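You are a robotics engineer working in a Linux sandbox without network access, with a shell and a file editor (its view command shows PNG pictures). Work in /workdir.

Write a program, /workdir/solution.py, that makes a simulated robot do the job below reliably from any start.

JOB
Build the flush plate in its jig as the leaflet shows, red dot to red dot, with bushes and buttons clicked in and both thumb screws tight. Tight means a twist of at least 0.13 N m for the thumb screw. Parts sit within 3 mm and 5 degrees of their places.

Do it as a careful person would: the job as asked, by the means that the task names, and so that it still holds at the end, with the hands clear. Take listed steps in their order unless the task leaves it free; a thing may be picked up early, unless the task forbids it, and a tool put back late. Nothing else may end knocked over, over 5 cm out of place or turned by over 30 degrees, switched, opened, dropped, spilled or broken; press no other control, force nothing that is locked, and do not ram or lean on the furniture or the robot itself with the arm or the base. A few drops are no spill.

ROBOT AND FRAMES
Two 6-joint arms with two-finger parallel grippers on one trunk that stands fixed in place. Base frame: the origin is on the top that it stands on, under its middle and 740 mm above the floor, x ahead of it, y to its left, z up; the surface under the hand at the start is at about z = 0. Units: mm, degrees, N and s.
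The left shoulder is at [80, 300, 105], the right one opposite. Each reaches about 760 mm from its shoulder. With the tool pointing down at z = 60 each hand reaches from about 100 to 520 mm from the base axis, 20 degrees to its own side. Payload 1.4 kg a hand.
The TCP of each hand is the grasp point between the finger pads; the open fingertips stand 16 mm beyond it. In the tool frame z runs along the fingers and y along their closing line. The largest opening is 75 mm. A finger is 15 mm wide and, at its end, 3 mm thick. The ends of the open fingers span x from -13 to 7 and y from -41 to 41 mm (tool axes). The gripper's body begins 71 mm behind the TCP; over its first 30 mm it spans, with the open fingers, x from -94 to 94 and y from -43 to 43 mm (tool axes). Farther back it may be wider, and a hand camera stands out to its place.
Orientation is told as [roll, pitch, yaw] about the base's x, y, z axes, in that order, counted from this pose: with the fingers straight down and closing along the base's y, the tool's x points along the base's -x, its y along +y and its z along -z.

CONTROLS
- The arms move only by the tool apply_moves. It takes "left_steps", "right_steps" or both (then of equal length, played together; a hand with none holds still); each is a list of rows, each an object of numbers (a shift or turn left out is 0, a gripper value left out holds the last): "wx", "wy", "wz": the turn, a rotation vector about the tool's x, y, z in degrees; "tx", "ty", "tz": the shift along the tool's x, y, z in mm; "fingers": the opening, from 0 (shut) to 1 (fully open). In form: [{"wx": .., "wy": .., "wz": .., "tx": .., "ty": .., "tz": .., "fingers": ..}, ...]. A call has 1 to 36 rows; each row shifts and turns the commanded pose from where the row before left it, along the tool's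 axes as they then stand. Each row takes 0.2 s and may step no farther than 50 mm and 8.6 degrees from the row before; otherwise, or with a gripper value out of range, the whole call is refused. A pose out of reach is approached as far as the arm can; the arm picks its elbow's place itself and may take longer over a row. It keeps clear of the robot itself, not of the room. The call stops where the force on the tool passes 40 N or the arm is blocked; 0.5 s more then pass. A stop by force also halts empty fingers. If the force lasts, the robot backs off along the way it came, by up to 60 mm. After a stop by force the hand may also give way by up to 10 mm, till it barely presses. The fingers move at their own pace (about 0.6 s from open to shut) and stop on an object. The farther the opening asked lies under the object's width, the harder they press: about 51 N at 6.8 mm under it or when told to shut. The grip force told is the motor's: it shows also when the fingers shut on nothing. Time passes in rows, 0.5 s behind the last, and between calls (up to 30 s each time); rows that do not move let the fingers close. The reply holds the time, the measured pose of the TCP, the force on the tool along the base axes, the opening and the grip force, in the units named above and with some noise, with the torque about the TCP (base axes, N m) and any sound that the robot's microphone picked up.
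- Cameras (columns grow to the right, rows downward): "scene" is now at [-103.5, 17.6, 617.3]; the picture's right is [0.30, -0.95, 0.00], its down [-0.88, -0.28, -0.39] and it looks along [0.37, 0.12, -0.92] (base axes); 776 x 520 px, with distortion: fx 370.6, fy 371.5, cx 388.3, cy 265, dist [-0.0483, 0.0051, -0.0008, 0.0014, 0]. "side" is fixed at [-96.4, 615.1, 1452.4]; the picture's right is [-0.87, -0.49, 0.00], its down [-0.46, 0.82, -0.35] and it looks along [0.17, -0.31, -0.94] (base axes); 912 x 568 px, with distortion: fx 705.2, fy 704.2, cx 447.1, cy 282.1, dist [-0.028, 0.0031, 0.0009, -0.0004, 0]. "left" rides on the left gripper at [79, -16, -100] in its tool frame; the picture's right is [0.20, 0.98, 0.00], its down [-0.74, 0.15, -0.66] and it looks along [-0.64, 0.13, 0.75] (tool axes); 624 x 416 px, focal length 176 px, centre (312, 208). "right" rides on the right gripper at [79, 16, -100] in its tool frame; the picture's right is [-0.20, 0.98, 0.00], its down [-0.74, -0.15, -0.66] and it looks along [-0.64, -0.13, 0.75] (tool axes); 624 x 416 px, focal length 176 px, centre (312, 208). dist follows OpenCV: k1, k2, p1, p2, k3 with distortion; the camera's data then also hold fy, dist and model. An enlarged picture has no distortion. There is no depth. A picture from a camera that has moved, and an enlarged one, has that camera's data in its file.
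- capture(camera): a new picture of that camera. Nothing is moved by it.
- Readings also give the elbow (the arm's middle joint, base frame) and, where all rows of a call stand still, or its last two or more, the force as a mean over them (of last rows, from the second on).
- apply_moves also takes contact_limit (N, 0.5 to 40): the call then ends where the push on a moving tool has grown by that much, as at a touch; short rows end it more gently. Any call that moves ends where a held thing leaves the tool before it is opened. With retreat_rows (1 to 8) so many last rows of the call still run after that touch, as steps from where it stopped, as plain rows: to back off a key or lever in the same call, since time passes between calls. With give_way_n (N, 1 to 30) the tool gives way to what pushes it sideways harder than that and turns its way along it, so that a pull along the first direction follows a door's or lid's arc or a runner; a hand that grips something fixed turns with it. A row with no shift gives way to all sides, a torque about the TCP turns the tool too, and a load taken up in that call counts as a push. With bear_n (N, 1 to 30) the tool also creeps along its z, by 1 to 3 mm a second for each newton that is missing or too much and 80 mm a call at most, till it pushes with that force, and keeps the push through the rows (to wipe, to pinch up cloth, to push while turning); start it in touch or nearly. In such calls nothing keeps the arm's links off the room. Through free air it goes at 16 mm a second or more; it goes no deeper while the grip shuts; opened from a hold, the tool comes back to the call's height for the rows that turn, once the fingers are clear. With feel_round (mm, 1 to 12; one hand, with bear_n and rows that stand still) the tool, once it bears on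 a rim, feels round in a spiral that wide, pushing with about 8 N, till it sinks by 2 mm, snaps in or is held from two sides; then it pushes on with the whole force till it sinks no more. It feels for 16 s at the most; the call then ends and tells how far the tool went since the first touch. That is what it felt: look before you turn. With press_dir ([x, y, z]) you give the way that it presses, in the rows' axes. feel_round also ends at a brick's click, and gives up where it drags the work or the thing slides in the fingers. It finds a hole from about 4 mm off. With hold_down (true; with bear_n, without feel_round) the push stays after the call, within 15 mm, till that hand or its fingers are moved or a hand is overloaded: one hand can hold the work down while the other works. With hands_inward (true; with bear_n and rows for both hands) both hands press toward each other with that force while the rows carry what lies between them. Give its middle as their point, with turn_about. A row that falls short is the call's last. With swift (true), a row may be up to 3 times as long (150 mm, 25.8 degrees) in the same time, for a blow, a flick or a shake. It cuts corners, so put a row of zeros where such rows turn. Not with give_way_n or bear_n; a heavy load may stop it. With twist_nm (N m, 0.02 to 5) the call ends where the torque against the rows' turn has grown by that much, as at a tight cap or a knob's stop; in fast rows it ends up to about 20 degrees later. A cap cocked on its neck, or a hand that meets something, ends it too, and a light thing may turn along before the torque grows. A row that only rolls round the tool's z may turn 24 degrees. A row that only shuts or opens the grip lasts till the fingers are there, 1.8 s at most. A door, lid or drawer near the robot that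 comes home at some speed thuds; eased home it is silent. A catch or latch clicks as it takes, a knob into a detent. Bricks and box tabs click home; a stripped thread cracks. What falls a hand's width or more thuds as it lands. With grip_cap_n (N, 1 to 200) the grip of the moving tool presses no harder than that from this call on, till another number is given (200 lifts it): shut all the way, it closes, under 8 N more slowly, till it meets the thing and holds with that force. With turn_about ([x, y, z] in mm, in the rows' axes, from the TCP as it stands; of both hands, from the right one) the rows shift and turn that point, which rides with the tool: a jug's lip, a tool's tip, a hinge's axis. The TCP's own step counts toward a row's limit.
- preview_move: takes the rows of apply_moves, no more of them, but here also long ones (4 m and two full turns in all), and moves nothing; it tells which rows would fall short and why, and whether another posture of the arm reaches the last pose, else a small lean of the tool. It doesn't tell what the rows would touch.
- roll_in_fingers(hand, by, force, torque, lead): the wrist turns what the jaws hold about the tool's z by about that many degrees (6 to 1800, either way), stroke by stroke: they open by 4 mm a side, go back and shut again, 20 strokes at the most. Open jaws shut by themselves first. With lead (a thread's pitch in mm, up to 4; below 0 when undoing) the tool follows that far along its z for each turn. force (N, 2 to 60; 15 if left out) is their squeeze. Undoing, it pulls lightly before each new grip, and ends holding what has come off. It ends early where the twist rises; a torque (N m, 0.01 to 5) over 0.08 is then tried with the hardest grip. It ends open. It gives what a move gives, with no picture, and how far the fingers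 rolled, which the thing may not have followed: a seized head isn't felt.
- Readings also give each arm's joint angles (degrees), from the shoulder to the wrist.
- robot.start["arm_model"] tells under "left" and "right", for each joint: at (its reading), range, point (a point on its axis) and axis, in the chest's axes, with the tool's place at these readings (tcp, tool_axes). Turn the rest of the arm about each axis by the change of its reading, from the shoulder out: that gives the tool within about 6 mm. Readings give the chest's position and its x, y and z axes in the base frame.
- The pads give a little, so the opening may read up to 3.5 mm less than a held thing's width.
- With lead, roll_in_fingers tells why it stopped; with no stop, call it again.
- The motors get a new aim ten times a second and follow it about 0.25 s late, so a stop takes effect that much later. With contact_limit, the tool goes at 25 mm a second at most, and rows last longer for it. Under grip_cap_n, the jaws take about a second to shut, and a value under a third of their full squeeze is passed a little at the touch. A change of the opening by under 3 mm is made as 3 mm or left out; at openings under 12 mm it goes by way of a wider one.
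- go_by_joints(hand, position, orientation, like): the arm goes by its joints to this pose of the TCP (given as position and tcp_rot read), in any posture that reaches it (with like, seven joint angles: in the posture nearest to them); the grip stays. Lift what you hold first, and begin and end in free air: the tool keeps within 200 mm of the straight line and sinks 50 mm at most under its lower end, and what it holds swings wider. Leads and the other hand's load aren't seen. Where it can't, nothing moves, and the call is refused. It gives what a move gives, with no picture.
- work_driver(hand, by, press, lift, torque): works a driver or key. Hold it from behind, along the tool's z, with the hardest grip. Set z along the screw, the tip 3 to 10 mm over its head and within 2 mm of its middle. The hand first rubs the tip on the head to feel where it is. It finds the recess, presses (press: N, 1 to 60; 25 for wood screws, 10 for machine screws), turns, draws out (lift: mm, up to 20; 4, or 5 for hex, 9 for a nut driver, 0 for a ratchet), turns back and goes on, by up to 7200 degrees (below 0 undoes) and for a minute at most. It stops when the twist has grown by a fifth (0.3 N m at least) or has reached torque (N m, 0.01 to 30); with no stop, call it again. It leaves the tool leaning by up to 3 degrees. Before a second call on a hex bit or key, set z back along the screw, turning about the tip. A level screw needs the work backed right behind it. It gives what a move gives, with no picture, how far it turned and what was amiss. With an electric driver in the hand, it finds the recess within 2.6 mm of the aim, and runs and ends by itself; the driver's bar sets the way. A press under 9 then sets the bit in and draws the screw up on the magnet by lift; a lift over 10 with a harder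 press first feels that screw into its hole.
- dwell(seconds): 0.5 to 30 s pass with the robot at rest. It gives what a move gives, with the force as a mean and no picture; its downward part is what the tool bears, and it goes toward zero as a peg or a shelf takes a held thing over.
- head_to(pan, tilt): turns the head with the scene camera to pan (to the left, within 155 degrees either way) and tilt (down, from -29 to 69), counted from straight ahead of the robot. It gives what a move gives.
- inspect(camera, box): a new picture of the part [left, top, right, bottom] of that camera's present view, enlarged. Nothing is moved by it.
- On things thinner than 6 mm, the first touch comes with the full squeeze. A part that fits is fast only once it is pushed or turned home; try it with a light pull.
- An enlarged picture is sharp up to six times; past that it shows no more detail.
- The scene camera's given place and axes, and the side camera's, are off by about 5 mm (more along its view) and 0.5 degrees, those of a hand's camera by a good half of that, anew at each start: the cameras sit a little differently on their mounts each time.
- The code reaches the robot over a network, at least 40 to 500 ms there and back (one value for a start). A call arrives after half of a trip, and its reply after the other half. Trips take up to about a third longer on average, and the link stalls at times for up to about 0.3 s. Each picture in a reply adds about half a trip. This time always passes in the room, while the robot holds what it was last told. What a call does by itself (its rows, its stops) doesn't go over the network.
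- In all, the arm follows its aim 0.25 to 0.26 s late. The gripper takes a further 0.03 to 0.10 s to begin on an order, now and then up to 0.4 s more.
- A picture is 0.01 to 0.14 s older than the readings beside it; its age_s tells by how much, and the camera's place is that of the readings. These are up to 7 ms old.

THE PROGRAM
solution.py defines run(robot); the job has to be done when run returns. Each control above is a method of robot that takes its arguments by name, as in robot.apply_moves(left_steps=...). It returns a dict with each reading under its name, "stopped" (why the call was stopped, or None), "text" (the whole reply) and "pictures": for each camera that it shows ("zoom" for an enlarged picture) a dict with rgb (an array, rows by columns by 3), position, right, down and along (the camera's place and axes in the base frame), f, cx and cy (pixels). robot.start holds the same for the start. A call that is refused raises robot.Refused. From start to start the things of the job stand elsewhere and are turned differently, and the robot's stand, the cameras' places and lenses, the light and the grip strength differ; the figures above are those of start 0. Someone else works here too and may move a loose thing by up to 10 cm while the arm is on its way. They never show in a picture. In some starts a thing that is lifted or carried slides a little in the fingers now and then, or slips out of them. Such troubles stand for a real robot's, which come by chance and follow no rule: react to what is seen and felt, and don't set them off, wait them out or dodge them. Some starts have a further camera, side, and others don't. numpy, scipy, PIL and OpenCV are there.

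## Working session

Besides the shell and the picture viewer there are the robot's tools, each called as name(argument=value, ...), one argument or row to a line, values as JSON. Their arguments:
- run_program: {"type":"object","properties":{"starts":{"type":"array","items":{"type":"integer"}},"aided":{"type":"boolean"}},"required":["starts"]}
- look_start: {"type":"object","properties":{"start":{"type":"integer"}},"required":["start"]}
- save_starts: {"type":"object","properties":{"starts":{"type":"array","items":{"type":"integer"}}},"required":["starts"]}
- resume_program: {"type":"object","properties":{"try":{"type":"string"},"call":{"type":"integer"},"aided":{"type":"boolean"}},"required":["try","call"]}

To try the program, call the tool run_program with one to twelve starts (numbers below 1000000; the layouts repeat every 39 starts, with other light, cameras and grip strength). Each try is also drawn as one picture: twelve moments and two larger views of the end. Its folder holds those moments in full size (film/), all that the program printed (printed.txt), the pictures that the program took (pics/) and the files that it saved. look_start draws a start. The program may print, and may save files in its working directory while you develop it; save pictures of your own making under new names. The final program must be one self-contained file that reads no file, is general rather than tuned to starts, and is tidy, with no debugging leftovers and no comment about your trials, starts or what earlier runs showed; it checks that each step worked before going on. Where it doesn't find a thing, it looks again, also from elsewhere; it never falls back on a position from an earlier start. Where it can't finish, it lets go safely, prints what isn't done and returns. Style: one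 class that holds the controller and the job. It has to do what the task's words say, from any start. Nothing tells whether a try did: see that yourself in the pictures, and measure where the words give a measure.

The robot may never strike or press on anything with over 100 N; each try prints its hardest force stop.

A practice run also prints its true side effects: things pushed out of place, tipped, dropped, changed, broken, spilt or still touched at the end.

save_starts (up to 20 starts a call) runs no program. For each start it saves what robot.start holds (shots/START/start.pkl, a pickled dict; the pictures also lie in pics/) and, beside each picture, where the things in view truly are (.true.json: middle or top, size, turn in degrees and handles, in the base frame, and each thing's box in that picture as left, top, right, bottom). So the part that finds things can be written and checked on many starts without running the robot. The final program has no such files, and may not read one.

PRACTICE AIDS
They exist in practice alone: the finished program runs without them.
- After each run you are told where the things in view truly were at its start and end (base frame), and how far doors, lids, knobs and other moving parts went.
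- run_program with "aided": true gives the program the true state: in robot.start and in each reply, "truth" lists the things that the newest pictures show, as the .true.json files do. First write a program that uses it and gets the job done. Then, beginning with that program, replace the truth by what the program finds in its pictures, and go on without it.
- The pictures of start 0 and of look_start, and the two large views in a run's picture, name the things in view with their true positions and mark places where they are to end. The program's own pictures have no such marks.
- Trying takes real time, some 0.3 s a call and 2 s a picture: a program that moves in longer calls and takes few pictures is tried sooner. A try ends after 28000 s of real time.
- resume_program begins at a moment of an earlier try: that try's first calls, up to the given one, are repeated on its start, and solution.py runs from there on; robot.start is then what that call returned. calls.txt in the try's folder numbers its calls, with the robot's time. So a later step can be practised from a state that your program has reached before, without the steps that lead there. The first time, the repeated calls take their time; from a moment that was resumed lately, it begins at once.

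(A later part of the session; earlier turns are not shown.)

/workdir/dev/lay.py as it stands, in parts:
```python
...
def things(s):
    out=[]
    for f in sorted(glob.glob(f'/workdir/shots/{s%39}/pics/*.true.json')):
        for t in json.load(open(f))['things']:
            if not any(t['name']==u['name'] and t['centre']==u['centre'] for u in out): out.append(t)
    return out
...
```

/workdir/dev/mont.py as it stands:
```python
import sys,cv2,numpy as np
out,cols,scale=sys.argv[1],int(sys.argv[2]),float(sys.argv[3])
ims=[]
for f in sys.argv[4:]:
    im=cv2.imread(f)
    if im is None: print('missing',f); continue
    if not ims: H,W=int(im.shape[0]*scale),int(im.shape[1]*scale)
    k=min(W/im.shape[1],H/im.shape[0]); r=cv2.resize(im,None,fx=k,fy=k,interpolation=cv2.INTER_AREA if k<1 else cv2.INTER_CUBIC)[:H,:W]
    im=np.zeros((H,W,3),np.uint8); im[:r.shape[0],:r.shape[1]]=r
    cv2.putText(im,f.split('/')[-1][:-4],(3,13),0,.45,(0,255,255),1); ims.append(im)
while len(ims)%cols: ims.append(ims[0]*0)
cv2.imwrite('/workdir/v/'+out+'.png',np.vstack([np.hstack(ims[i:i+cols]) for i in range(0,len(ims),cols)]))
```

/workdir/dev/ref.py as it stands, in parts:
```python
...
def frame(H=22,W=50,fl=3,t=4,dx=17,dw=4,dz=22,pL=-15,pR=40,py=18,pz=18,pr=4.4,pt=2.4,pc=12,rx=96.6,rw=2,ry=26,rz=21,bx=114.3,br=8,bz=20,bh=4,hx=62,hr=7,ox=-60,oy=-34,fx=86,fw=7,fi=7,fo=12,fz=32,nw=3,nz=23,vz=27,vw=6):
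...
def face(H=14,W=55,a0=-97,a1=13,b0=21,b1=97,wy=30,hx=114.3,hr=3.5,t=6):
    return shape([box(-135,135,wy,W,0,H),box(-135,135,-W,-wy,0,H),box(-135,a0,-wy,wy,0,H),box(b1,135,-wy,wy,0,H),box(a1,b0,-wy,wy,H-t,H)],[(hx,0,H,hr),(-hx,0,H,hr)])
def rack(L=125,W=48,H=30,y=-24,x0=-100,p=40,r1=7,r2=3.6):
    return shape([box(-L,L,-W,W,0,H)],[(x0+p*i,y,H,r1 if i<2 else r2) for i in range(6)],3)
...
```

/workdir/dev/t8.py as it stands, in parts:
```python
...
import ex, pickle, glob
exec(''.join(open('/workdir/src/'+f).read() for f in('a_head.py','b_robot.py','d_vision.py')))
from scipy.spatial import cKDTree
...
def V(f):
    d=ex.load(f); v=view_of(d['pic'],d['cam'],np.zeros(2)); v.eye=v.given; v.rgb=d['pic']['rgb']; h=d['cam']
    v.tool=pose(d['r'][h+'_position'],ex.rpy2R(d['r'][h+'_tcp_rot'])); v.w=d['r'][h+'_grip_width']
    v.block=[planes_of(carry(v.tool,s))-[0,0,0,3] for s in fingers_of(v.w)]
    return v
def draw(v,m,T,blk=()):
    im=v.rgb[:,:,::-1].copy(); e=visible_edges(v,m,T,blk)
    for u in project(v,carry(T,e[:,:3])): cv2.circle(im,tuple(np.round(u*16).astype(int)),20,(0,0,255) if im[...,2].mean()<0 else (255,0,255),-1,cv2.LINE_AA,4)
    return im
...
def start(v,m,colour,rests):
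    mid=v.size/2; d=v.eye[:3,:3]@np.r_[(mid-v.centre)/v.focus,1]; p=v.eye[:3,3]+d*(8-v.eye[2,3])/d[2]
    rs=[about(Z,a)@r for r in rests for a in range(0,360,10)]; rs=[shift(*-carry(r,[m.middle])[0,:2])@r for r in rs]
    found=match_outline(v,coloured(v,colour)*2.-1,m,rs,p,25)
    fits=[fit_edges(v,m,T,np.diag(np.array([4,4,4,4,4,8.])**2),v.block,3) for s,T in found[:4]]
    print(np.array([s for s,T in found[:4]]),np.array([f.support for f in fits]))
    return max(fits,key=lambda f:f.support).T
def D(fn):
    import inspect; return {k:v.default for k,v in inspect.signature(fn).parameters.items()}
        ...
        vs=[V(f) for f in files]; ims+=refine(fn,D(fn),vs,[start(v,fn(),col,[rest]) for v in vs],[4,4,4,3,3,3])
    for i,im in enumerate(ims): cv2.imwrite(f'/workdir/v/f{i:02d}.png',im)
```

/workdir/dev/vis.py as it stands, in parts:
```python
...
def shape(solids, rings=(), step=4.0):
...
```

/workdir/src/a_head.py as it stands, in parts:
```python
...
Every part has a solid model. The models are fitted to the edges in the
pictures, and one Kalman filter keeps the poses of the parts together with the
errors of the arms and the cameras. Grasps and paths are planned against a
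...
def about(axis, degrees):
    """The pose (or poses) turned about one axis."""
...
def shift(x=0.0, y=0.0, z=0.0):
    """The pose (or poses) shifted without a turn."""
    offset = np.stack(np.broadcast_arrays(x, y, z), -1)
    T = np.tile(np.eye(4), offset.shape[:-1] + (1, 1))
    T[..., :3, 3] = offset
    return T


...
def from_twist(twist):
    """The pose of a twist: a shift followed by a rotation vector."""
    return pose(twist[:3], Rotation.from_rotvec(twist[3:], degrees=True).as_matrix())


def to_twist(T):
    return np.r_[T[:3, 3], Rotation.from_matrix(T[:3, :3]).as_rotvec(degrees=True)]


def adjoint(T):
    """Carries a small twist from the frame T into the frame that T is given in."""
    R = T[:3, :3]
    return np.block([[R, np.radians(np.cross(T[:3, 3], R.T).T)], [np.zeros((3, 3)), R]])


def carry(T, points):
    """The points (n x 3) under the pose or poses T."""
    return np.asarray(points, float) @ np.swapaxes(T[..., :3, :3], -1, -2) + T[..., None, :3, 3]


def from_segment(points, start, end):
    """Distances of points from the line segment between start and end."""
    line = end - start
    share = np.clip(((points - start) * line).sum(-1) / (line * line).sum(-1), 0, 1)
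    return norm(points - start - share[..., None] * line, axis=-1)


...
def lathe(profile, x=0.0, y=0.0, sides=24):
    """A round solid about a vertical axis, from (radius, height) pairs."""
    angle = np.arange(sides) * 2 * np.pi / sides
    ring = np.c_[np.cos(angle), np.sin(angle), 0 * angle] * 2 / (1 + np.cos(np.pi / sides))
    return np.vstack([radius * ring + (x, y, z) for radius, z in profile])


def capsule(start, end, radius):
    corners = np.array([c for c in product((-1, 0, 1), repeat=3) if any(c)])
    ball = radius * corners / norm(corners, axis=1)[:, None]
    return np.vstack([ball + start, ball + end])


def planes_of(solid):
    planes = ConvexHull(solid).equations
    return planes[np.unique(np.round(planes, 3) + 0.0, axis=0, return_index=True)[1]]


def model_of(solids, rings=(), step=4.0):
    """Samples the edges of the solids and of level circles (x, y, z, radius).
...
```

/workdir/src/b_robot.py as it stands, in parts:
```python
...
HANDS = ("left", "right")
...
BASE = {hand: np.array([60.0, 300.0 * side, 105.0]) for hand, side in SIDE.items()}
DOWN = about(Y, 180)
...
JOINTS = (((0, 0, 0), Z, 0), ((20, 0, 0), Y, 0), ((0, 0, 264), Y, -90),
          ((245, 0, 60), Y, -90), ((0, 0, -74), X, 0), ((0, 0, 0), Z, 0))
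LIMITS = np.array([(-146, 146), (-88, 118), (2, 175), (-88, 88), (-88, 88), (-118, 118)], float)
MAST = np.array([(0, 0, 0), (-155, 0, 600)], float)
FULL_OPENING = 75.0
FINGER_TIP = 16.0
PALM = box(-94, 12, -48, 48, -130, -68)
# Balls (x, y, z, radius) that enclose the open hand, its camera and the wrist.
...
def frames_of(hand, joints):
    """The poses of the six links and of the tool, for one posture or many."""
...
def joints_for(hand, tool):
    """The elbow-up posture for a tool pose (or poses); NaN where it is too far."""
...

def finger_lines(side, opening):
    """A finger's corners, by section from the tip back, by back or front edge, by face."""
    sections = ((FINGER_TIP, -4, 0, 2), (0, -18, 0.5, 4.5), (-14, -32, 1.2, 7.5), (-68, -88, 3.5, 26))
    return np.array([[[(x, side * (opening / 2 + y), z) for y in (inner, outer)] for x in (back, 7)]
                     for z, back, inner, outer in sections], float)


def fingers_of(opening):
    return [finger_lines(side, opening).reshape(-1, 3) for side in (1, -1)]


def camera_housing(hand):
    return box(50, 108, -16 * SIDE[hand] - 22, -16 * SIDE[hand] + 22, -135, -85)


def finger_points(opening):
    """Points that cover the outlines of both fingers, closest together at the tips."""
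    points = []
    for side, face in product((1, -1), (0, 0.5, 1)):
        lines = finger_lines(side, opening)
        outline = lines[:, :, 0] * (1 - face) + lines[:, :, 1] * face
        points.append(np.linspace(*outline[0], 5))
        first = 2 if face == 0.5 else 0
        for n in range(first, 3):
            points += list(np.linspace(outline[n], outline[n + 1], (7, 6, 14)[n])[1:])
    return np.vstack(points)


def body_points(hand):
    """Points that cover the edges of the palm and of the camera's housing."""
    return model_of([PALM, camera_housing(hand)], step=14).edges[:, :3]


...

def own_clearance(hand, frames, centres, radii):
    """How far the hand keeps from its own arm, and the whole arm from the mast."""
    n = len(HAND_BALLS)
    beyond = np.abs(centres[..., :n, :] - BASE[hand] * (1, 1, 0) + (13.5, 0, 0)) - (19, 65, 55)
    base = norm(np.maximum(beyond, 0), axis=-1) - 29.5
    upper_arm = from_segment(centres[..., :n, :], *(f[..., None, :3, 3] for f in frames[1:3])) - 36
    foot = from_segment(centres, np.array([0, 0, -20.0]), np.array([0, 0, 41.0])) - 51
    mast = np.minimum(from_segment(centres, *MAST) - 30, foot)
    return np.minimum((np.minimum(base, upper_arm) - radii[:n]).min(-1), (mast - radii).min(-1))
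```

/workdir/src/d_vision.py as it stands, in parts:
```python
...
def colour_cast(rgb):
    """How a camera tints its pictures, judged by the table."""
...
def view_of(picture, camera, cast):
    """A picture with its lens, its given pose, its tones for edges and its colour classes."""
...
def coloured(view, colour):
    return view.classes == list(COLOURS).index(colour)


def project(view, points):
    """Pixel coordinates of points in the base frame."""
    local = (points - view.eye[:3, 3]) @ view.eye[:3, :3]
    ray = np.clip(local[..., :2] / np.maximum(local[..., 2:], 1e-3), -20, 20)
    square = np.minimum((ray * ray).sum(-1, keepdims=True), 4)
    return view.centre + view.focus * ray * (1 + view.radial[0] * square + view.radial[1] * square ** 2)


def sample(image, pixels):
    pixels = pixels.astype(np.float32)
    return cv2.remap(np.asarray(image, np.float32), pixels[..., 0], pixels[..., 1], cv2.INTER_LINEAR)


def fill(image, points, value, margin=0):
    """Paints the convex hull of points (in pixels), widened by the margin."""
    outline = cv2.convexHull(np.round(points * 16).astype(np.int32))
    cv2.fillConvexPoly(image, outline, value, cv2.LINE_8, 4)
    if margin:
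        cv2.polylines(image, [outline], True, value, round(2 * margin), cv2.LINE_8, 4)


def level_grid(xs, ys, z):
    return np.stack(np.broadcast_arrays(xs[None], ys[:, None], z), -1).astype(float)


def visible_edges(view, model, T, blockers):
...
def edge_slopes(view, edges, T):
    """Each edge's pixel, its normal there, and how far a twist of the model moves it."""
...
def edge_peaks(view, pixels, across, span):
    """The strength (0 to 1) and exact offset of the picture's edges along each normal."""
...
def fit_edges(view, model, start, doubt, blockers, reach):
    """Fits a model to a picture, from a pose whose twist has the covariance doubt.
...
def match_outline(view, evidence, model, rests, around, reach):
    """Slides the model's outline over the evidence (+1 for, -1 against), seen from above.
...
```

View /workdir/v/m0.png

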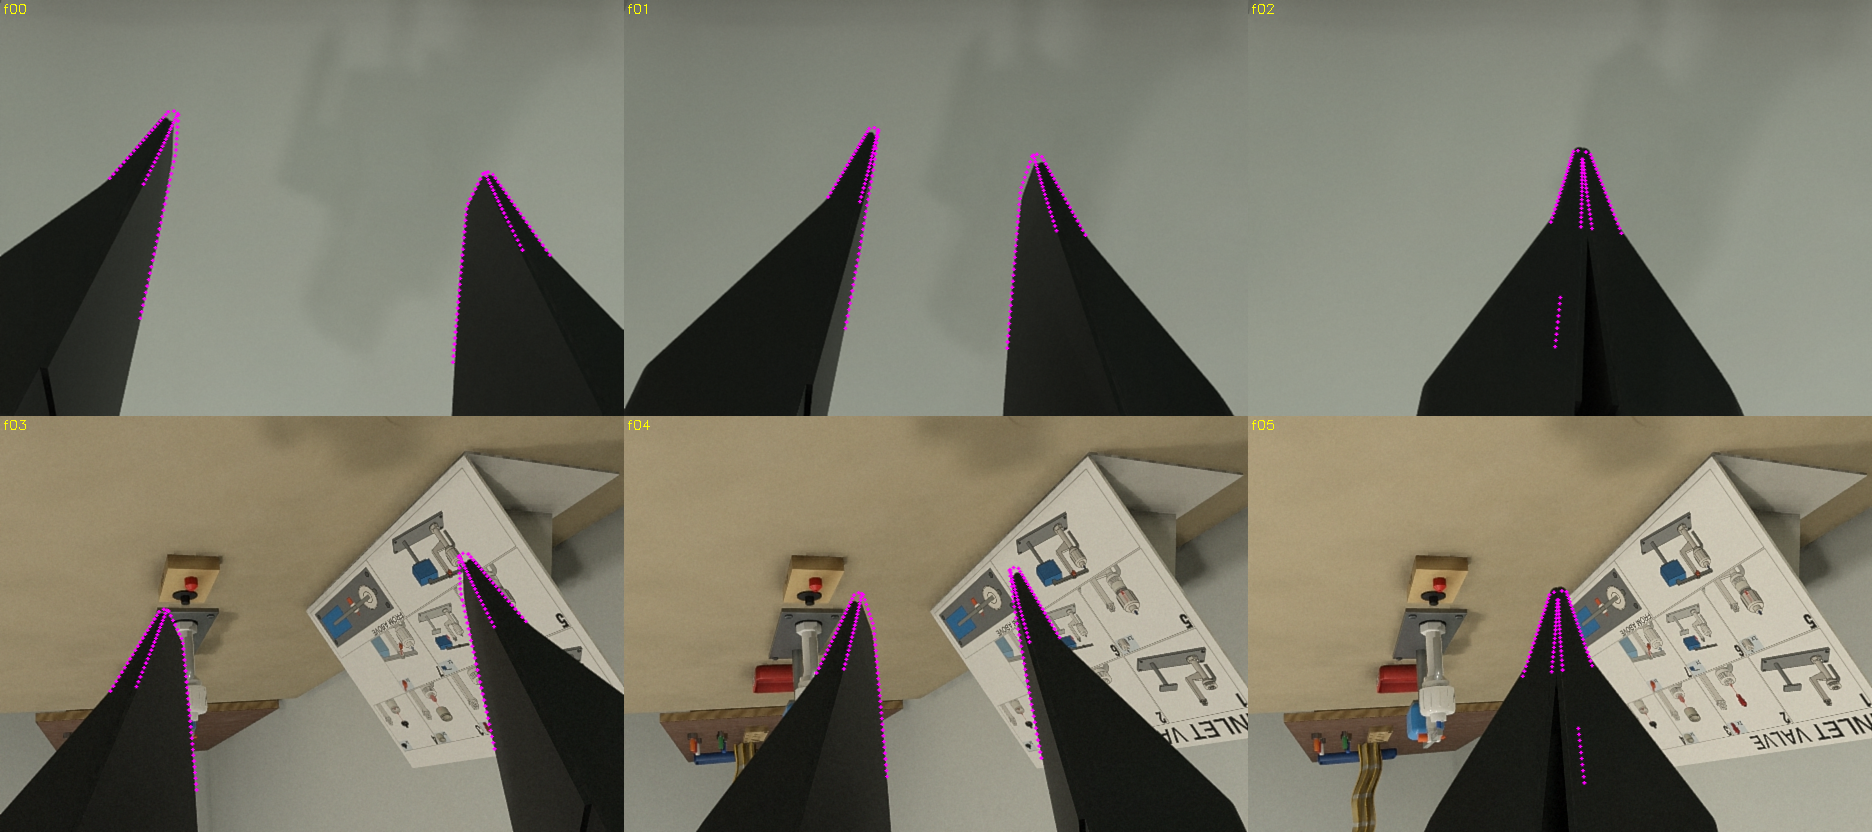

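```bash
cd /workdir; cat > dev/t9.py <<'E'
from t8 import *
def fing(w,b0=-4,f0=6,t0=1.7,i0=0,b1=-18,f1=7,i1=.3,t1=4.5,z1=0,b2=-32,f2=7,i2=.8,t2=7.5,z2=-14,b3=-50,f3=7,i3=1.5,t3=16,z=16,tb=0,ib=0):
    sec=((z,b0,f0,i0,t0),(z1,b1,f1,i1,t1),(z2,b2,f2,i2,t2),(-34,b3,f3,i3,t3))
    S=[np.array([(x,s*(w/2+y),zz) for zz,back,fr,i,o in sec[a:a+2] for x in(back,fr) for y in(i,o)],float) for s in(1,-1) for a in range(3)]
    m=model_of(S,step=1.5); e=m.edges; m.edges=e[(np.abs(e[:,5])>.05)|(e[:,2]>10)]; return m
G=[[V(f'runs/010_start{s}/g{h}{g}') for g in('10','05')] for s in (0,2,8,9,22,26,33,37) for h in HANDS]
par=D(fing); par.pop('w'); [par.pop(k) for k in('z','tb','ib','z1')]; keys=list(par); p0=np.array(list(par.values()),float)
sig=np.array([2.5,2.5,2.5,.3,.3,.3]); xs=np.zeros((len(G),6))
for i,g in enumerate(G):
    v=g[0]; f=fit_edges(v,fing(v.w),v.eye@inv(v.eye)@v.tool,np.diag([9,9,9,.01,.01,.01]),(),6); xs[i,:3]=to_twist(inv(v.tool)@f.T)[:3]
for it,wd in enumerate((5,4,3,2,2,1.5,1.5,1)):
    n=len(keys); A=np.diag(np.r_[np.ones(n)/4,np.tile(1/sig**2,len(G))]); b=-A@np.r_[np.array(list(par.values()))-p0,xs.ravel()]; sup=[]
    MM={}
    for k,w in enumerate((75,38)):
        Ms=[fing(w,**{**par,q:par[q]+.02}) for q in keys]; MM[k]=(fing(w,**par),Ms,[cKDTree(np.c_[m.edges[:,:3],3*np.abs(m.edges[:,3:6])]) for m in Ms])
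    ims=[]
    for i,g in enumerate(G):
      for k,v in enumerate(g):
        M,Ms,trees=MM[k]; T=v.tool@from_twist(xs[i]); e=visible_edges(v,M,T,()); px,ac,J=edge_slopes(v,e,T); st,off=edge_peaks(v,px,ac,12)
        l=st*np.exp(-.5*(off/wd)**2); miss=off[np.arange(len(e)),l.argmax(1)]; w=l.max(1)*e[:,13]; sup.append(w.sum()/e[:,13].sum()); w=w*.3
        Jf=np.zeros((len(e),len(b))); Jf[:,n+6*i:n+6*i+6]=J
        for c,(m,t) in enumerate(zip(Ms,trees)):
            dd,j=t.query(np.c_[e[:,:3],3*np.abs(e[:,3:6])]); dP=m.edges[j,:3]-e[:,:3]; dP[norm(dP,axis=1)>.1]=0; Jf[:,c]=(dP*J[:,:3]).sum(1)/.02
        A+=(Jf.T*w)@Jf; b+=(Jf.T*w)@miss
        if i<2: ims.append(draw(v,M,T))
    dx=np.linalg.solve(A,b); par={k:par[k]+x for k,x in zip(keys,dx)}; xs+=dx[n:].reshape(-1,6)
    print(np.mean(sup).round(2),end=' ')
print({k:round(float(x),2) for k,x in par.items()}); print(np.sqrt(np.diag(inv(A)))[:n]); print(xs.mean(0),xs.std(0))
for i,im in enumerate(ims): cv2.imwrite(f'/workdir/v/f{i:02d}.png',im)
E
rm -f v/f*.png; python3 dev/t9.py && python3 dev/mont.py m0 2 1.3 v/f0[01].png
```

```text
[20. 30. 80. 50. 10. 40.] [-20.  30.  80.  50. 100.  40.]
0.93 0.96 0.96 0.94 0.94 0.92 0.92 0.88 {'b0': -5.08, 'f0': 5.97, 't0': 2.88, 'i0': 0.1, 'b1': -18.97, 'f1': 6.42, 'i1': 0.09, 't1': 5.45, 'b2': -29.72, 'f2': 6.35, 'i2': 0.91, 't2': 7.6, 'z2': -11.69, 'b3': -49.55, 'f3': 6.58, 'i3': 2.17, 't3': 16.73}
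[0.51 0.48 0.06 0.04 0.51 0.47 0.03 0.06 0.53 0.47 0.03 0.08 0.26 0.66 0.48 0.05 0.12]
[-0.1   0.79 -2.13 -0.02  0.01 -0.03] [2.73 1.73 1.77 0.17 0.18 0.21]
```

```bash
cd /workdir/src; python3 - <<'E'
s=open('b_robot.py').read()
s=s.replace("FINGER_TIP = 16.0","FINGER_TIP = 14.0")
s=s.replace("LIMITS = np.array([(-146, 146), (-88, 118), (2, 175),","LIMITS = np.array([(-146, 146), (-88, 118), (20, 175),")
a=s.index("def finger_lines"); b=s.index("def camera_housing")
s=s[:a]+'''def finger_lines(side, opening):
    """A finger's corners, by section from the tip back, by back or front edge, by face."""
    return np.array([[[(x, side * (opening / 2 + y), z) for y in (inner, outer)] for x in (back, 6.3)]
                     for z, back, inner, outer in FINGER])


def fingers_of(opening):
    """The solids of both fingers, those at the tips first."""
    return [finger_lines(side, opening)[n:n + 2].reshape(-1, 3) for n in range(4) for side in (1, -1)]


'''+s[b:]
s=s.replace('PALM = box(','''# A finger's sections: z, the x of its slanted back, and the y of its two faces.
FINGER = ((FINGER_TIP, -5.1, 0.1, 2.9), (-2.1, -19, 0.1, 5.45), (-13.8, -29.7, 0.9, 7.6),
          (-36.1, -49.5, 2.2, 16.7), (-68, -82, 3.5, 26))
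PALM = box(''')
s=s.replace('''        first = 2 if face == 0.5 else 0
        for n in range(first, 3):
            points += list(np.linspace(outline[n], outline[n + 1], (7, 6, 14)[n])[1:])''','''        for n in range(2 if face == 0.5 else 0, 4):
            points += list(np.linspace(outline[n], outline[n + 1], (7, 5, 7, 8)[n])[1:])''')
s=s.replace('''def own_clearance''','''def arm_solids(hand, joints):
    """Solids that generously cover an arm without its fingers."""
    frames = frames_of(hand, joints)
    shoulder, elbow, wrist, hub = (frame[:3, 3] for frame in frames[1:5])
    foot = BASE[hand] * (1, 1, 0)
    return [box(-38, 38, -103, 103, 0, 4) + foot, lathe([(46, 0), (50, 125)], *foot[:2], 12),
            capsule(shoulder, elbow, 48), capsule(elbow, elbow + 0.25 * (wrist - elbow), 66),
            capsule(elbow, wrist, 52), capsule(wrist, hub, 50),
            carry(frames[6], box(-100, 15, -60, 60, -170, -64)), carry(frames[6], camera_housing(hand))]


def own_clearance''')
open('b_robot.py','w').write(s)
E
cat > c_parts.py <<'E'
# The parts. In the frame's axes x runs from the large compartment, by the red dot, to the small one.

JIG_TOP, RACK_TOP, FLOOR, PLATE_TOP = 18.0, 30.0, 4.0, 28.0
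PEGS = list(product((-14, 40), (-18, 18)))
RACK_PEGS = [(x, 24) for x in (-100, -60, -20, 20)]


def jig_model():
    solids = [box(-160, 160, -80, 80, 0, JIG_TOP)]
    stop = [(out, JIG_TOP + up) for out, up in ((0, 0), (0, 7), (4, 11), (12, 11), (12, 0))]
    for a, b in product((-1, 1), repeat=2):
        solids.append(np.array([(100 * a + d, b * (50.6 + out), z) for d in (-12, 12) for out, z in stop]))
        solids.append(np.array([(a * (130.6 + out), 30 * b + d, z) for d in (-9, 9) for out, z in stop]))
    return model_of(solids, [(62, 0, JIG_TOP, 9), (-62, 0, JIG_TOP, 9), (-60, -66, JIG_TOP, 5.4)])


def rack_model():
    holes = [(-100 + 40 * n, -24, RACK_TOP, 6.6 if n < 2 else 3.7) for n in range(6)]
    pegs = [lathe([(4.3, RACK_TOP), (4.3, RACK_TOP + 11), (2.2, RACK_TOP + 15)], x, y, 12) for x, y in RACK_PEGS]
    model = model_of([box(-125, 125, -48, 48, 0, RACK_TOP)] + pegs, holes, 3)
    model.edges = model.edges[model.edges[:, Z] <= RACK_TOP]
    return model


def frame_model():
    solids = [box(-130, 130, -50, 50, 0, FLOOR), box(13.5, 20.5, -46, 46, 0, 22)]
    solids += [lathe([(4.3, 0), (4.3, 15), (2.2, 19)], x, y, 16) for x, y in PEGS]
    rings = [(-60, -34, FLOOR, 5)]
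    for a in (-1, 1):
        solids += [box(-130, 130, 46 * a, 50 * a, 0, 22), box(126 * a, 130 * a, -46, 46, 0, 22),
                   box(94.6 * a, 98.6 * a, -26, 26, 0, 22), lathe([(8, 0), (8, 22)], 114 * a)]
        rings += [(62 * a, 0, FLOOR, 6.5), (114 * a, 0, 22, 3.2)]
        for b in (-1, 1):
            solids.append(box(78 * a, 92 * a, 7 * b, 12 * b, 0, 25))
            prong = ((3, 25), (3, 30), (5.7, 33), (7, 33), (7, 25))
            solids += [np.array([(85 * a + c * out, b * y, z) for y in (7, 12) for out, z in prong]) for c in (-1, 1)]
    return model_of(solids, rings, 3)


def plate_model():
    solids = [box(-135, -98, -30, 30, 8, 14), box(12, 22, -30, 30, 8, 14), box(98, 135, -30, 30, 8, 14)]
    for a in (-1, 1):
        solids += [box(-135, 135, 30 * a, 51 * a, 8, 14), box(-135, 135, 51 * a, 55 * a, 0, 14),
                   box(131 * a, 135 * a, -51, 51, 0, 14)]
    return model_of(solids, [(114, 0, 14, 3.7), (-114, 0, 14, 3.7)])


def grasps_of(points, headings, width, tilts, depths, cost=0.0):
    """Tool poses in a part's frame that pinch it at a point, so far above the finger tips.

    The tool closes level, across the heading, and tilts about its closing line.
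    """
    grasps = []
    for point, heading, tilt, depth, side in product(points, headings, tilts, depths, (0.5, 3.0)):
        T = shift(*point) @ about(Z, heading) @ DOWN @ about(Y, tilt) @ shift(-side, 0, depth - FINGER_TIP)
        grasps.append(SimpleNamespace(T=T, width=width, cost=cost + 0.2 * (max(depths) - depth) + 0.1 * side))
    return grasps


def kind_of(model, colour, rests, grasps=(), spins=1, entry=0.0, early=0.0, squeeze=30.0, hangs=False, dot=None):
    """A kind of part.

    rests: the ways it can lie on a level surface; spins: its symmetry about z;
    entry: how far it goes straight down into its place; early: how far above
    its place it may be let go; squeeze: the grip in N; hangs: whether it can
    stand with its shank in a hole; dot: where its red dot is.
    """
    rests = [shift(*-carry(T, [model.middle])[0, :2], -carry(T, model.corners)[:, Z].min()) @ T for T in rests]
    return SimpleNamespace(model=model, colour=colour, rests=rests, spins=about(Z, np.arange(0, 360, 360 / spins)),
                           grasps=np.array([g.T for g in grasps]), widths=np.array([g.width for g in grasps]),
                           costs=np.array([g.cost for g in grasps]), entry=entry, early=early, squeeze=squeeze,
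                           hangs=hangs, dot=dot)


def all_kinds():
    up, over, lying = np.eye(4), about(Y, 180), about(Y, 90)
    some, any_tilt = np.arange(-45, 46, 7.5), np.arange(-180, 180, 7.5)
    across, along = (0, 180), (90, 270)
    bush = model_of([lathe([(9, 0), (9, 10)]), lathe([(6.2, -8), (6.2, 0)])], [(0, 0, 10, 5), (0, 0, 8.5, 3.5)], 1.5)
    rod = model_of([lathe([(7, 0), (7, 9)]), lathe([(1.4, -26), (3, -23), (3, 0)], sides=16)], step=1.5)
    screw = model_of([lathe([(11, 0), (11, 12)]), lathe([(1.4, -18), (3, -16), (3, 0)], sides=16)], step=1.5)
    spring = model_of([lathe([(7, 0), (7, 31)])], [(0, 0, 31, 5.5)], 1.5)
    pins = carry(about(X, 90), lathe([(2.3, -12), (2.3, 12)], sides=16))
    rocker = model_of([box(-33.2, 4.8, -6, 6, -4.5, 4.5), pins], step=1.5)
    kinds = {
        "jig": kind_of(jig_model(), "wood", [up], dot=(-60, -66, JIG_TOP)),
        "rack": kind_of(rack_model(), "wood", [up]),
        "frame": kind_of(frame_model(), "grey", [up],
                         grasps_of([(17, 0, 16)], along, 7, some, (7,))
                         + grasps_of([(-3, -48, 16), (-3, 48, 16)], across, 4, some, (6,), 3),
                         entry=12, squeeze=60, dot=(-60, -34, FLOOR)),
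        "plate": kind_of(plate_model(), "grey", [up],
                         grasps_of([(17, 0, 11)], along, 10, some, (6,))
                         + grasps_of(product((-35, 0, 17), (-42.5, 42.5), (9,)), across, 25, some, (5,), 3),
                         entry=14, squeeze=60),
        "bush": kind_of(bush, "grey", [up, over, lying], grasps_of([(0, 0, 5.5)], (0,), 18, any_tilt, (3.5, 5)),
                        spins=24, entry=8, squeeze=60, hangs=True),
        "rocker": kind_of(rocker, "orange", [up],
                          grasps_of([(-21, 0, 0.5), (-26, 0, 0.5)], across, 12, some, (2, 3.5))
                          + grasps_of([(-14.2, 0, 0.5)], along, 38, some, (2, 3.5), 2), entry=8),
        "spring": kind_of(spring, "grey", [up, lying], grasps_of([(0, 0, 26)], (0,), 14, any_tilt, (3.5, 5)),
                          spins=24, entry=15, early=5, squeeze=20),
        "screw": kind_of(screw, "grey", [lying, over], grasps_of([(0, 0, 6)], (0,), 22, any_tilt, (3.5, 5.5)),
                         spins=24, entry=7, hangs=True),
    }
    for colour in ("blue", "green"):
        kinds[colour + " rod"] = kind_of(
            rod, colour, [about(Y, 80), over], grasps_of([(0, 0, 4.5)], (0,), 14, any_tilt, (2.5, 3.5, 5)),
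            spins=24, entry=26, early=12, hangs=True)
    for size, half in (("large", 54.5), ("small", 37.5)):
        kinds[size + " button"] = kind_of(
            model_of([box(-half, half, -29.5, 29.5, 0, 16)], step=3), "grey", [up],
            grasps_of([(0, 0, 13)], (0,), 59, some, (3, 4.5)), spins=2, entry=8, squeeze=40)
    return kinds


KINDS = all_kinds()
# Kinds that look alike from afar are told apart together, the big ones first.
LOOKALIKES = (("jig", "rack"), ("frame", "plate", "large button", "small button"), ("bush", "screw", "spring"),
              ("rocker",), ("blue rod",), ("green rod",))
# The leaflet's steps: a part and its place in the frame (the frame's own is in the jig).
STEPS = ([("frame", shift(z=JIG_TOP))]
         + [("bush", shift(x, 0, FLOOR)) for x in (-62, 62)]
         + [("blue rod", shift(-62, 0, FLOOR + 10)), ("green rod", shift(62, 0, FLOOR + 10))]
         + [("rocker", about(Z, turn) @ shift(85, 0, 27.5)) for turn in (180, 0)]
         + [("spring", shift(x, y, FLOOR)) for x, y in PEGS]
         + [("plate", shift(z=PLATE_TOP - 14))]
         + [("screw", shift(x, 0, 38)) for x in (-114, 114)]
         + [("large button", shift(-43, 0, 24)), ("small button", shift(60, 0, 24))])

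# The maps of the room, seen from above.
CELL = 5
ROOM_X, ROOM_Y = np.arange(-500, 1100, CELL), np.arange(-1300, 1300, CELL)
CORNER = np.array([ROOM_X[0], ROOM_Y[0]])


def read_map(grid, points, cell=1):
    """The values of a map of the room under the points."""
    at = np.rint((points[..., :2] - CORNER) / cell).astype(int)
    return grid[np.clip(at[..., Y], 0, grid.shape[0] - 1), np.clip(at[..., X], 0, grid.shape[1] - 1)]


def disc(diameter):
    return cv2.getStructuringElement(cv2.MORPH_ELLIPSE, (diameter // CELL | 1,) * 2)


E
cat > e_class.py <<'E'
class Setback(Exception):
    """A step went wrong, and has to be looked at and tried again."""


class Builder:
    """The controller and the job."""

    def __init__(self, robot):
        self.robot, self.reply = robot, robot.start
        names = ["jig", "rack"] + [name for name, _ in STEPS]
        self.things = [SimpleNamespace(name=name, kind=KINDS[name], T=None, hand=None, built=False, block=n)
                       for n, name in enumerate(names)]
        self.jig, self.rack, self.frame = self.things[:3]
        # The filter has six numbers for each thing, for each camera's mount, for each arm's
        # lasting joint offsets and for the slack in its joints.
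        doubts = {thing.block: (0,) * 6 for thing in self.things}
        doubts["guess"] = (0,) * 6
        doubts["mount", "scene"] = (4, 4, 6, 0.5, 0.5, 0.5)
        for hand in HANDS:
            doubts["mount", hand] = (2.5, 2.5, 2.5, 0.25, 0.25, 0.25)
            doubts["offset", hand] = (0.8, 0.8, 1.0, 2.2, 2.2, 2.2)
            doubts["slack", hand] = SLACK
        self.blocks = {key: slice(6 * n, 6 * n + 6) for n, key in enumerate(doubts)}
        self.P = np.diag(np.concatenate(list(doubts.values())) ** 2)
        self.offset = {hand: np.zeros(6) for hand in HANDS}
        self.slack = {hand: np.zeros(6) for hand in HANDS}
        self.mount = {camera: np.eye(4) for camera in (*HANDS, "scene")}
        self.casts = {camera: colour_cast(robot.start["pictures"][camera]["rgb"]) for camera in self.mount}
        self.lenses = {camera: view_of(robot.start["pictures"][camera], camera, self.casts[camera])
                       for camera in self.mount}
        self.brackets = {hand: inv(self.reading(hand)) @ self.lenses[hand].given for hand in HANDS}
        self.last_seen_at = {hand: self.joints(hand) for hand in HANDS}
        self.rest = dict(self.last_seen_at)
        self.calibrated = set()
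        self.bodies = {hand: body_points(hand) for hand in HANDS}
        self.green = np.zeros((len(ROOM_Y), len(ROOM_X)), bool)
        self.not_green = self.green.copy()
        self.table = self.room = self.heights = None
        self.random = np.random.default_rng(1)

    # Where the robot and the things are

    def reading(self, hand):
        roll, pitch, yaw = self.reply[hand + "_tcp_rot"]
        return shift(*self.reply[hand + "_position"]) @ about(Z, yaw) @ about(Y, pitch) @ about(X, roll) @ DOWN

    def error(self, hand):
        return self.offset[hand] + self.slack[hand]

    def joints(self, hand):
        return joints_for(hand, self.reading(hand)) + self.error(hand)

    def tool(self, hand):
        return frames_of(hand, self.joints(hand))[6]

    def opening(self, hand):
        return self.reply[hand + "_grip_width"]

    def where(self, thing):
        return self.tool(thing.hand) @ thing.T if thing.hand else thing.T

    def middle(self, thing):
        return carry(self.where(thing), [thing.kind.model.middle])[0]

    def known(self):
        return [thing for thing in self.things if thing.T is not None]

    def missing(self, name):
        return [thing for thing in self.things if thing.name == name and thing.T is None]

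    def held(self, hand):
        return next((thing for thing in self.things if thing.hand == hand), None)

    def eye(self, view):
        if view.camera == "scene":
            return view.given @ self.mount["scene"]
        return self.tool(view.camera) @ self.brackets[view.camera] @ self.mount[view.camera]

    def assume(self, thing, T, doubt, hand=None):
        """Starts a thing's estimate afresh; pose and doubt are in the holding hand's frame, if any."""
        thing.T, thing.hand = T, hand
        block, back = self.blocks[thing.block], np.kron(np.eye(2), T[:3, :3].T)
        self.P[block], self.P[:, block] = 0, 0
        self.P[block, block] = back @ np.diag(np.square(doubt)) @ back.T

    def loosen(self, thing, doubt):
        block = self.blocks[thing.block]
        self.P[block, block] += np.diag(np.square(doubt))

    # Looking

    def look(self, camera, centre=None, radius=0.0):
        """Takes a picture: the whole view, or a ball about the centre enlarged."""
        if centre is None:
            picture = self.robot.capture(camera=camera)["pictures"][camera]
        else:
            lens = self.lenses[camera]
            lens.eye = self.eye(lens)
            pixels = np.clip(project(lens, capsule(centre, centre, radius)), 0, lens.size)
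            share = np.clip((np.ptp(pixels, axis=0) / lens.size).max(), 1 / 6, 1)
            corner = np.clip((pixels.min(0) + pixels.max(0) - share * lens.size) / 2, 0, (1 - share) * lens.size)
            part = np.r_[corner, corner + share * lens.size].round().tolist()
            picture = self.robot.inspect(camera=camera, box=part)["pictures"]["zoom"]
        view = view_of(picture, camera, self.casts[camera])
        if centre is None:
            self.lenses[camera] = view
        if camera in HANDS:
            self.forget_slack(camera)
        view.eye = self.eye(view)
        return view

    def forget_slack(self, hand):
        """The farther an arm has moved since its last picture, the less is known of its slack."""
        joints, block = self.joints(hand), self.blocks["slack", hand]
        kept = 0.97 * np.exp(-np.abs(joints - self.last_seen_at[hand]).max() / 25)
        self.last_seen_at[hand] = joints
        self.slack[hand] = kept * self.slack[hand]
        self.P[block] *= kept
        self.P[:, block] *= kept
        self.P[block, block] += (1 - kept ** 2) * np.diag(np.square(SLACK))

    def robot_solids(self, camera):
        solids = [capsule(MAST[0], 0.8 * MAST[1], 36), lathe([(56, 0), (56, 35)], sides=12)]
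        for hand in HANDS:
            arm, fingers = arm_solids(hand, self.joints(hand)), fingers_of(self.opening(hand))
            if hand != camera:
                fingers = [np.vstack([capsule(p, p, 10) for p in np.vstack(fingers[n::2])]) for n in (0, 1)]
            solids += [carry(self.tool(hand), solid) for solid in fingers]
            solids += arm[:3] if hand == camera else arm
        return solids

    def blockers(self, view, thing, T):
        """The hulls that may hide a part of the thing, if it is at T."""
        centre, reach = carry(T, [thing.kind.model.middle])[0], thing.kind.model.radius

        def in_line(corners):
            middle = corners.mean(0)
            return from_segment(middle, view.eye[:3, 3], centre) < reach + norm(corners - middle, axis=1).max()

        hulls = [planes_of(solid) - (0, 0, 0, 0.8) for solid in self.robot_solids(view.camera) if in_line(solid)]
        for other in self.known():
            if other is not thing:
                place, model = self.where(other), other.kind.model
                hulls += [hull @ inv(place) + (0, 0, 0, 0.4) for solid, hull in zip(model.solids, model.hulls)
                          if in_line(carry(place, solid))]
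        return hulls

    def covered(self, view, above, skip=None):
        """The pixels that show the robot, or a known thing that stands higher than above."""
        solids = self.robot_solids(view.camera)
        for thing in self.known():
            if thing is not skip:
                solids += [s for s in (carry(self.where(thing), s) for s in thing.kind.model.solids)
                           if s[:, Z].max() > above]
        mask = np.zeros(view.size[::-1], np.uint8)
        for solid in solids:
            if ((solid - view.eye[:3, 3]) @ view.eye[:3, Z]).max() > 0:
                fill(mask, project(view, solid), 1, 2)
        return mask > 0

    def match(self, view, thing, reach=5.0):
        """Fits a thing to a picture within what the filter allows, and changes nothing."""
        view.eye, T = self.eye(view), self.where(thing)
        H, back = np.zeros((6, len(self.P))), inv(T)
        H[:, self.blocks[thing.block]] = np.eye(6)
        H[:, self.blocks["mount", view.camera]] = -adjoint(back @ view.eye)
        if view.camera in HANDS and thing.hand != view.camera:
            frames = frames_of(view.camera, self.joints(view.camera))
            swings = [adjoint(back @ frame)[:, 3 + axis] for frame, (_, axis, _) in zip(frames, JOINTS)]
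            H[:, self.blocks["offset", view.camera]] = H[:, self.blocks["slack", view.camera]] = -np.array(swings).T
        noise = np.square(PICTURE_NOISE) * (norm(T[:3, 3] - view.eye[:3, 3]) / 150) ** np.repeat((2, 0), 3)
        fit = fit_edges(view, thing.kind.model, T, H @ self.P @ H.T + np.diag(noise),
                        self.blockers(view, thing, T), reach)
        fit.gain = self.P @ H.T @ inv(fit.basis)
        return fit

    def learn(self, fit):
        change = fit.gain @ fit.x
        self.P = self.P - fit.gain @ (np.eye(6) - fit.covariance) @ fit.gain.T
        for thing in self.known():
            thing.T = thing.T @ from_twist(change[self.blocks[thing.block]])
        for camera in self.mount:
            self.mount[camera] = self.mount[camera] @ from_twist(change[self.blocks["mount", camera]])
        for hand in HANDS:
            self.offset[hand] = self.offset[hand] + change[self.blocks["offset", hand]]
            self.slack[hand] = self.slack[hand] + change[self.blocks["slack", hand]]

    def observe(self, view, thing, reach=5.0):
        """Updates the filter if the picture shows the thing about where it should be."""
        fit = self.match(view, thing, reach)
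        if fit.support < thing.kind.support or fit.x @ fit.x > 60:
            return False
        self.learn(fit)
        return True

    def take_bearings(self, hand, reach=5.0):
        view = self.look(hand)
        marks = [thing for thing in self.known() if thing in (self.jig, self.rack) or thing.built]
        return [self.observe(view, thing, reach) for thing in marks
                if thing.kind.model.radius > 100 and norm(self.middle(thing) - view.eye[:3, 3]) < 600]

    def calibrate(self, hand):
        """Finds the camera's place from the fingers, and the joints' offsets from the jig and the rack."""
        if hand in self.calibrated:
            return
        mark = min((self.jig, self.rack), key=lambda thing: norm(self.middle(thing) - BASE[hand]))
        seen = 0
        for roll in (0, 65, -65, 30, -30, 90, -90):
            self.travel(hand, self.viewpoint(hand, self.middle(mark), roll), FULL_OPENING)
            if roll == 0:
                self.sight_fingers(hand)
            seen += any(self.take_bearings(hand, 20))
            if seen == 3:
                self.calibrated.add(hand)
                return
        raise Setback(f"the {hand} camera does not find the jig")

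    def sight_fingers(self, hand):
        model = model_of(fingers_of(self.opening(hand))[:6], step=1.5)
        model.edges = model.edges[(np.abs(model.edges[:, 5]) > 0.05) | (model.edges[:, Z] > 10)]
        view, T = self.look(hand, self.tool(hand)[:3, 3], 42), self.tool(hand)
        H = np.zeros((6, len(self.P)))
        H[:, self.blocks["mount", hand]] = -adjoint(inv(T) @ view.eye)
        fit = fit_edges(view, model, T, H @ self.P @ H.T + np.diag(np.square(PICTURE_NOISE)), (), 5)
        fit.gain = self.P @ H.T @ inv(fit.basis)
        if fit.support > 0.55:
            self.learn(fit)

    # Finding things

    def chart(self, view):
        """Maps the table, and the distance from walls and from tall things such as the leaflet."""
        pixels = project(view, level_grid(ROOM_X, ROOM_Y, 0))
        in_view = sample(~self.covered(view, 0), pixels) > 0.99
        green = sample(coloured(view, "table"), pixels) > 0.5
        self.green |= in_view & green
        self.not_green |= in_view & (sample(coloured(view, "grey"), pixels) > 0.5)
        patches = cv2.morphologyEx(np.uint8(self.green), cv2.MORPH_OPEN, disc(20))
        _, labels, stats, _ = cv2.connectedComponentsWithStats(patches)
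        corners = cv2.boxPoints(cv2.minAreaRect(cv2.findNonZero(patches * (stats[labels, 4] > 600))))
        self.table, free = np.zeros((2, *patches.shape), np.uint8)
        fill(self.table, corners, 1)
        for a, b in zip(corners, np.roll(corners, 1, 0)):
            outward = (a + b) / 2 - corners.mean(0)
            if outward[X] < -0.3 * norm(outward):
                fill(free, np.vstack([corners, corners + 2 * outward]), 1)
        solid = cv2.morphologyEx(np.uint8(self.not_green & ~self.green), cv2.MORPH_CLOSE, disc(20))
        solid[cv2.dilate(np.uint8(self.green), disc(10)) > 0] = 0
        tall = cv2.morphologyEx(solid | (self.not_green & ~self.green), cv2.MORPH_OPEN, disc(170))
        for _ in range(5):
            tall = cv2.dilate(tall, disc(20)) & ~self.green
        self.room = CELL * cv2.distanceTransform((free | self.table) & ~(tall & self.table), cv2.DIST_L2, 5)

    def hints(self, view, names):
        """Places on the table where something of these kinds' colour and size shows, likeliest first."""
        size = min(KINDS[name].model.radius for name in names)
        cell = 2 if size < 30 else CELL
        grid = level_grid(np.arange(ROOM_X[0], ROOM_X[-1], cell), np.arange(ROOM_Y[0], ROOM_Y[-1], cell), 8)
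        colour = KINDS[names[0]].colour
        mask = coloured(view, colour) & ~self.covered(view, np.inf)
        for thing in self.known():
            solids = thing.kind.model.solids if thing.kind.colour == colour else []
            if colour == "grey" and thing is self.jig:
                solids = [lathe([(7, JIG_TOP)], x) for x in (-148.5, 148.5)] + thing.kind.model.solids[1:]
            for solid in solids:
                patch = np.zeros(mask.shape, np.uint8)
                fill(patch, project(view, carry(self.where(thing), solid)), 1, 2)
                mask &= patch == 0
        seen = sample(mask, project(view, grid))
        blob = cv2.GaussianBlur(seen, (0, 0), 0.3 * size / cell)
        if size < 30:
            blob -= cv2.GaussianBlur(seen, (0, 0), size / cell)
        tops = (blob == cv2.dilate(blob, np.ones((int(1.5 * size / cell) | 1,) * 2))) & (blob > (0.1 if size < 30 else 0.4))
        tops &= (read_map(self.table, grid, CELL) > 0) & (read_map(self.room, grid, CELL) > 10)
        return list(grid[tops][np.argsort(-blob[tops])])

    def supports(self, view, hint):
        """The points, one for each surface, that a part seen at the hint could stand on."""
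        self.map_heights()
        ray = view.eye[:3, 3] - hint
        found = []
        for level in (0, JIG_TOP, JIG_TOP + FLOOR, RACK_TOP, JIG_TOP + PLATE_TOP):
            point = hint + ray * (level + 8 - hint[Z]) / ray[Z]
            if (np.abs(read_map(self.heights[1], capsule(point, point, 9)) - level) < 2).any():
                found.append(point)
        return found or [hint]

    def recognise(self, view, hint, names):
        """The merit, name and pose of whatever fits the picture best at the hint."""
        best = (0.0, None, None)
        for point, name in product(self.supports(view, hint), names):
            kind, level = KINDS[name], point[Z] - 8
            if level > 0 and kind.model.radius > 100:
                continue
            evidence = np.where(self.covered(view, level + 3), 0, 2 * coloured(view, kind.colour) - 1)
            rests = kind.rests + [np.eye(4)] * (kind.hangs and level > 0)
            round_rest = [len(kind.spins) > 2 and abs(rest[Z, Z]) > 0.9 for rest in rests]
            step = 6 if kind.model.radius > 100 else 10
            rests = [shift(z=level) @ about(Z, yaw) @ rest for rest, is_round in zip(rests, round_rest)
                     for yaw in range(0, 1 if is_round else 360 // min(len(kind.spins), 2 if name.endswith("button") else 1), step)]
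            found = match_outline(view, evidence, kind.model, rests, point, 0.8 * kind.model.radius + 8)
            for score, T in found[:4]:
                if score > max(0.2, found[0][0] - 0.12):
                    guess = SimpleNamespace(kind=kind, block="guess")
                    self.assume(guess, T, RESTING)
                    fit = self.match(view, guess, 2 + kind.model.radius / 25)
                    merit = (fit.support + score) / 2 * min(1, fit.seen + 0.5) + self.dot_bonus(view, kind, fit.T)
                    if merit > best[0]:
                        best = (merit, name, T @ from_twist((fit.gain @ fit.x)[self.blocks["guess"]]))
        return best

    @staticmethod
    def dot_bonus(view, kind, T):
        if kind.dot is None:
            return 0.0
        pixels = project(view, carry(T, lathe([(2, kind.dot[Z])], *kind.dot[:2], 8)))
        return 0.3 * sample(coloured(view, "red"), pixels[None]).mean() - 0.25

    def search(self, view, near=None):
        """Looks closely at whatever in a wide view could be a missing thing."""
        for names in LOOKALIKES:
            size, tried = max(KINDS[name].model.radius for name in names), []
            while any(map(self.missing, names)) and len(tried) < 9:
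                view.eye = self.eye(view)
                hints = [hint for hint in self.hints(view, names) if all(norm(hint - old) > 12 for old in tried)
                         and (near is None or norm(hint - near) < 140 + size)]
                if not hints:
                    break
                tried.append(hints[0])
                close = self.look(view.camera, hints[0], 1.5 * size + 10) if size < 100 else view
                merit, name, T = self.recognise(close, hints[0], names)
                if merit > 0.45 and self.missing(name):
                    thing = self.missing(name)[0]
                    self.assume(thing, T, RESTING)
                    if size >= 100:
                        close = self.look(view.camera, self.middle(thing), thing.kind.model.radius + 10)
                    if not self.observe(close, thing):
                        thing.T = None
                    elif thing is self.rack:
                        for spring, (x, y) in zip(self.missing("spring"), RACK_PEGS):
                            self.assume(spring, thing.T @ shift(x, y, RACK_TOP), (5, 5, 0.5, 2, 2, 0.1))

    def scan(self, pans=(0, 50, -50)):
        for pan in pans:
            self.reply = self.robot.head_to(pan=pan, tilt=58)
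            view = self.look("scene")
            self.chart(view)
            for mark in (self.jig, self.rack):
                if mark.T is not None:
                    self.observe(view, mark)
            self.search(view)

E
cat > f_move.py <<'E'
E
cat > /workdir/dev/build.py <<'E'
import glob
def source(): return ''.join(open(f).read() for f in sorted(glob.glob('/workdir/src/[a-z]_*.py')))
if __name__=='__main__': open('/workdir/dev/main.py','w').write(source())
E
```

```text
(no output)
```

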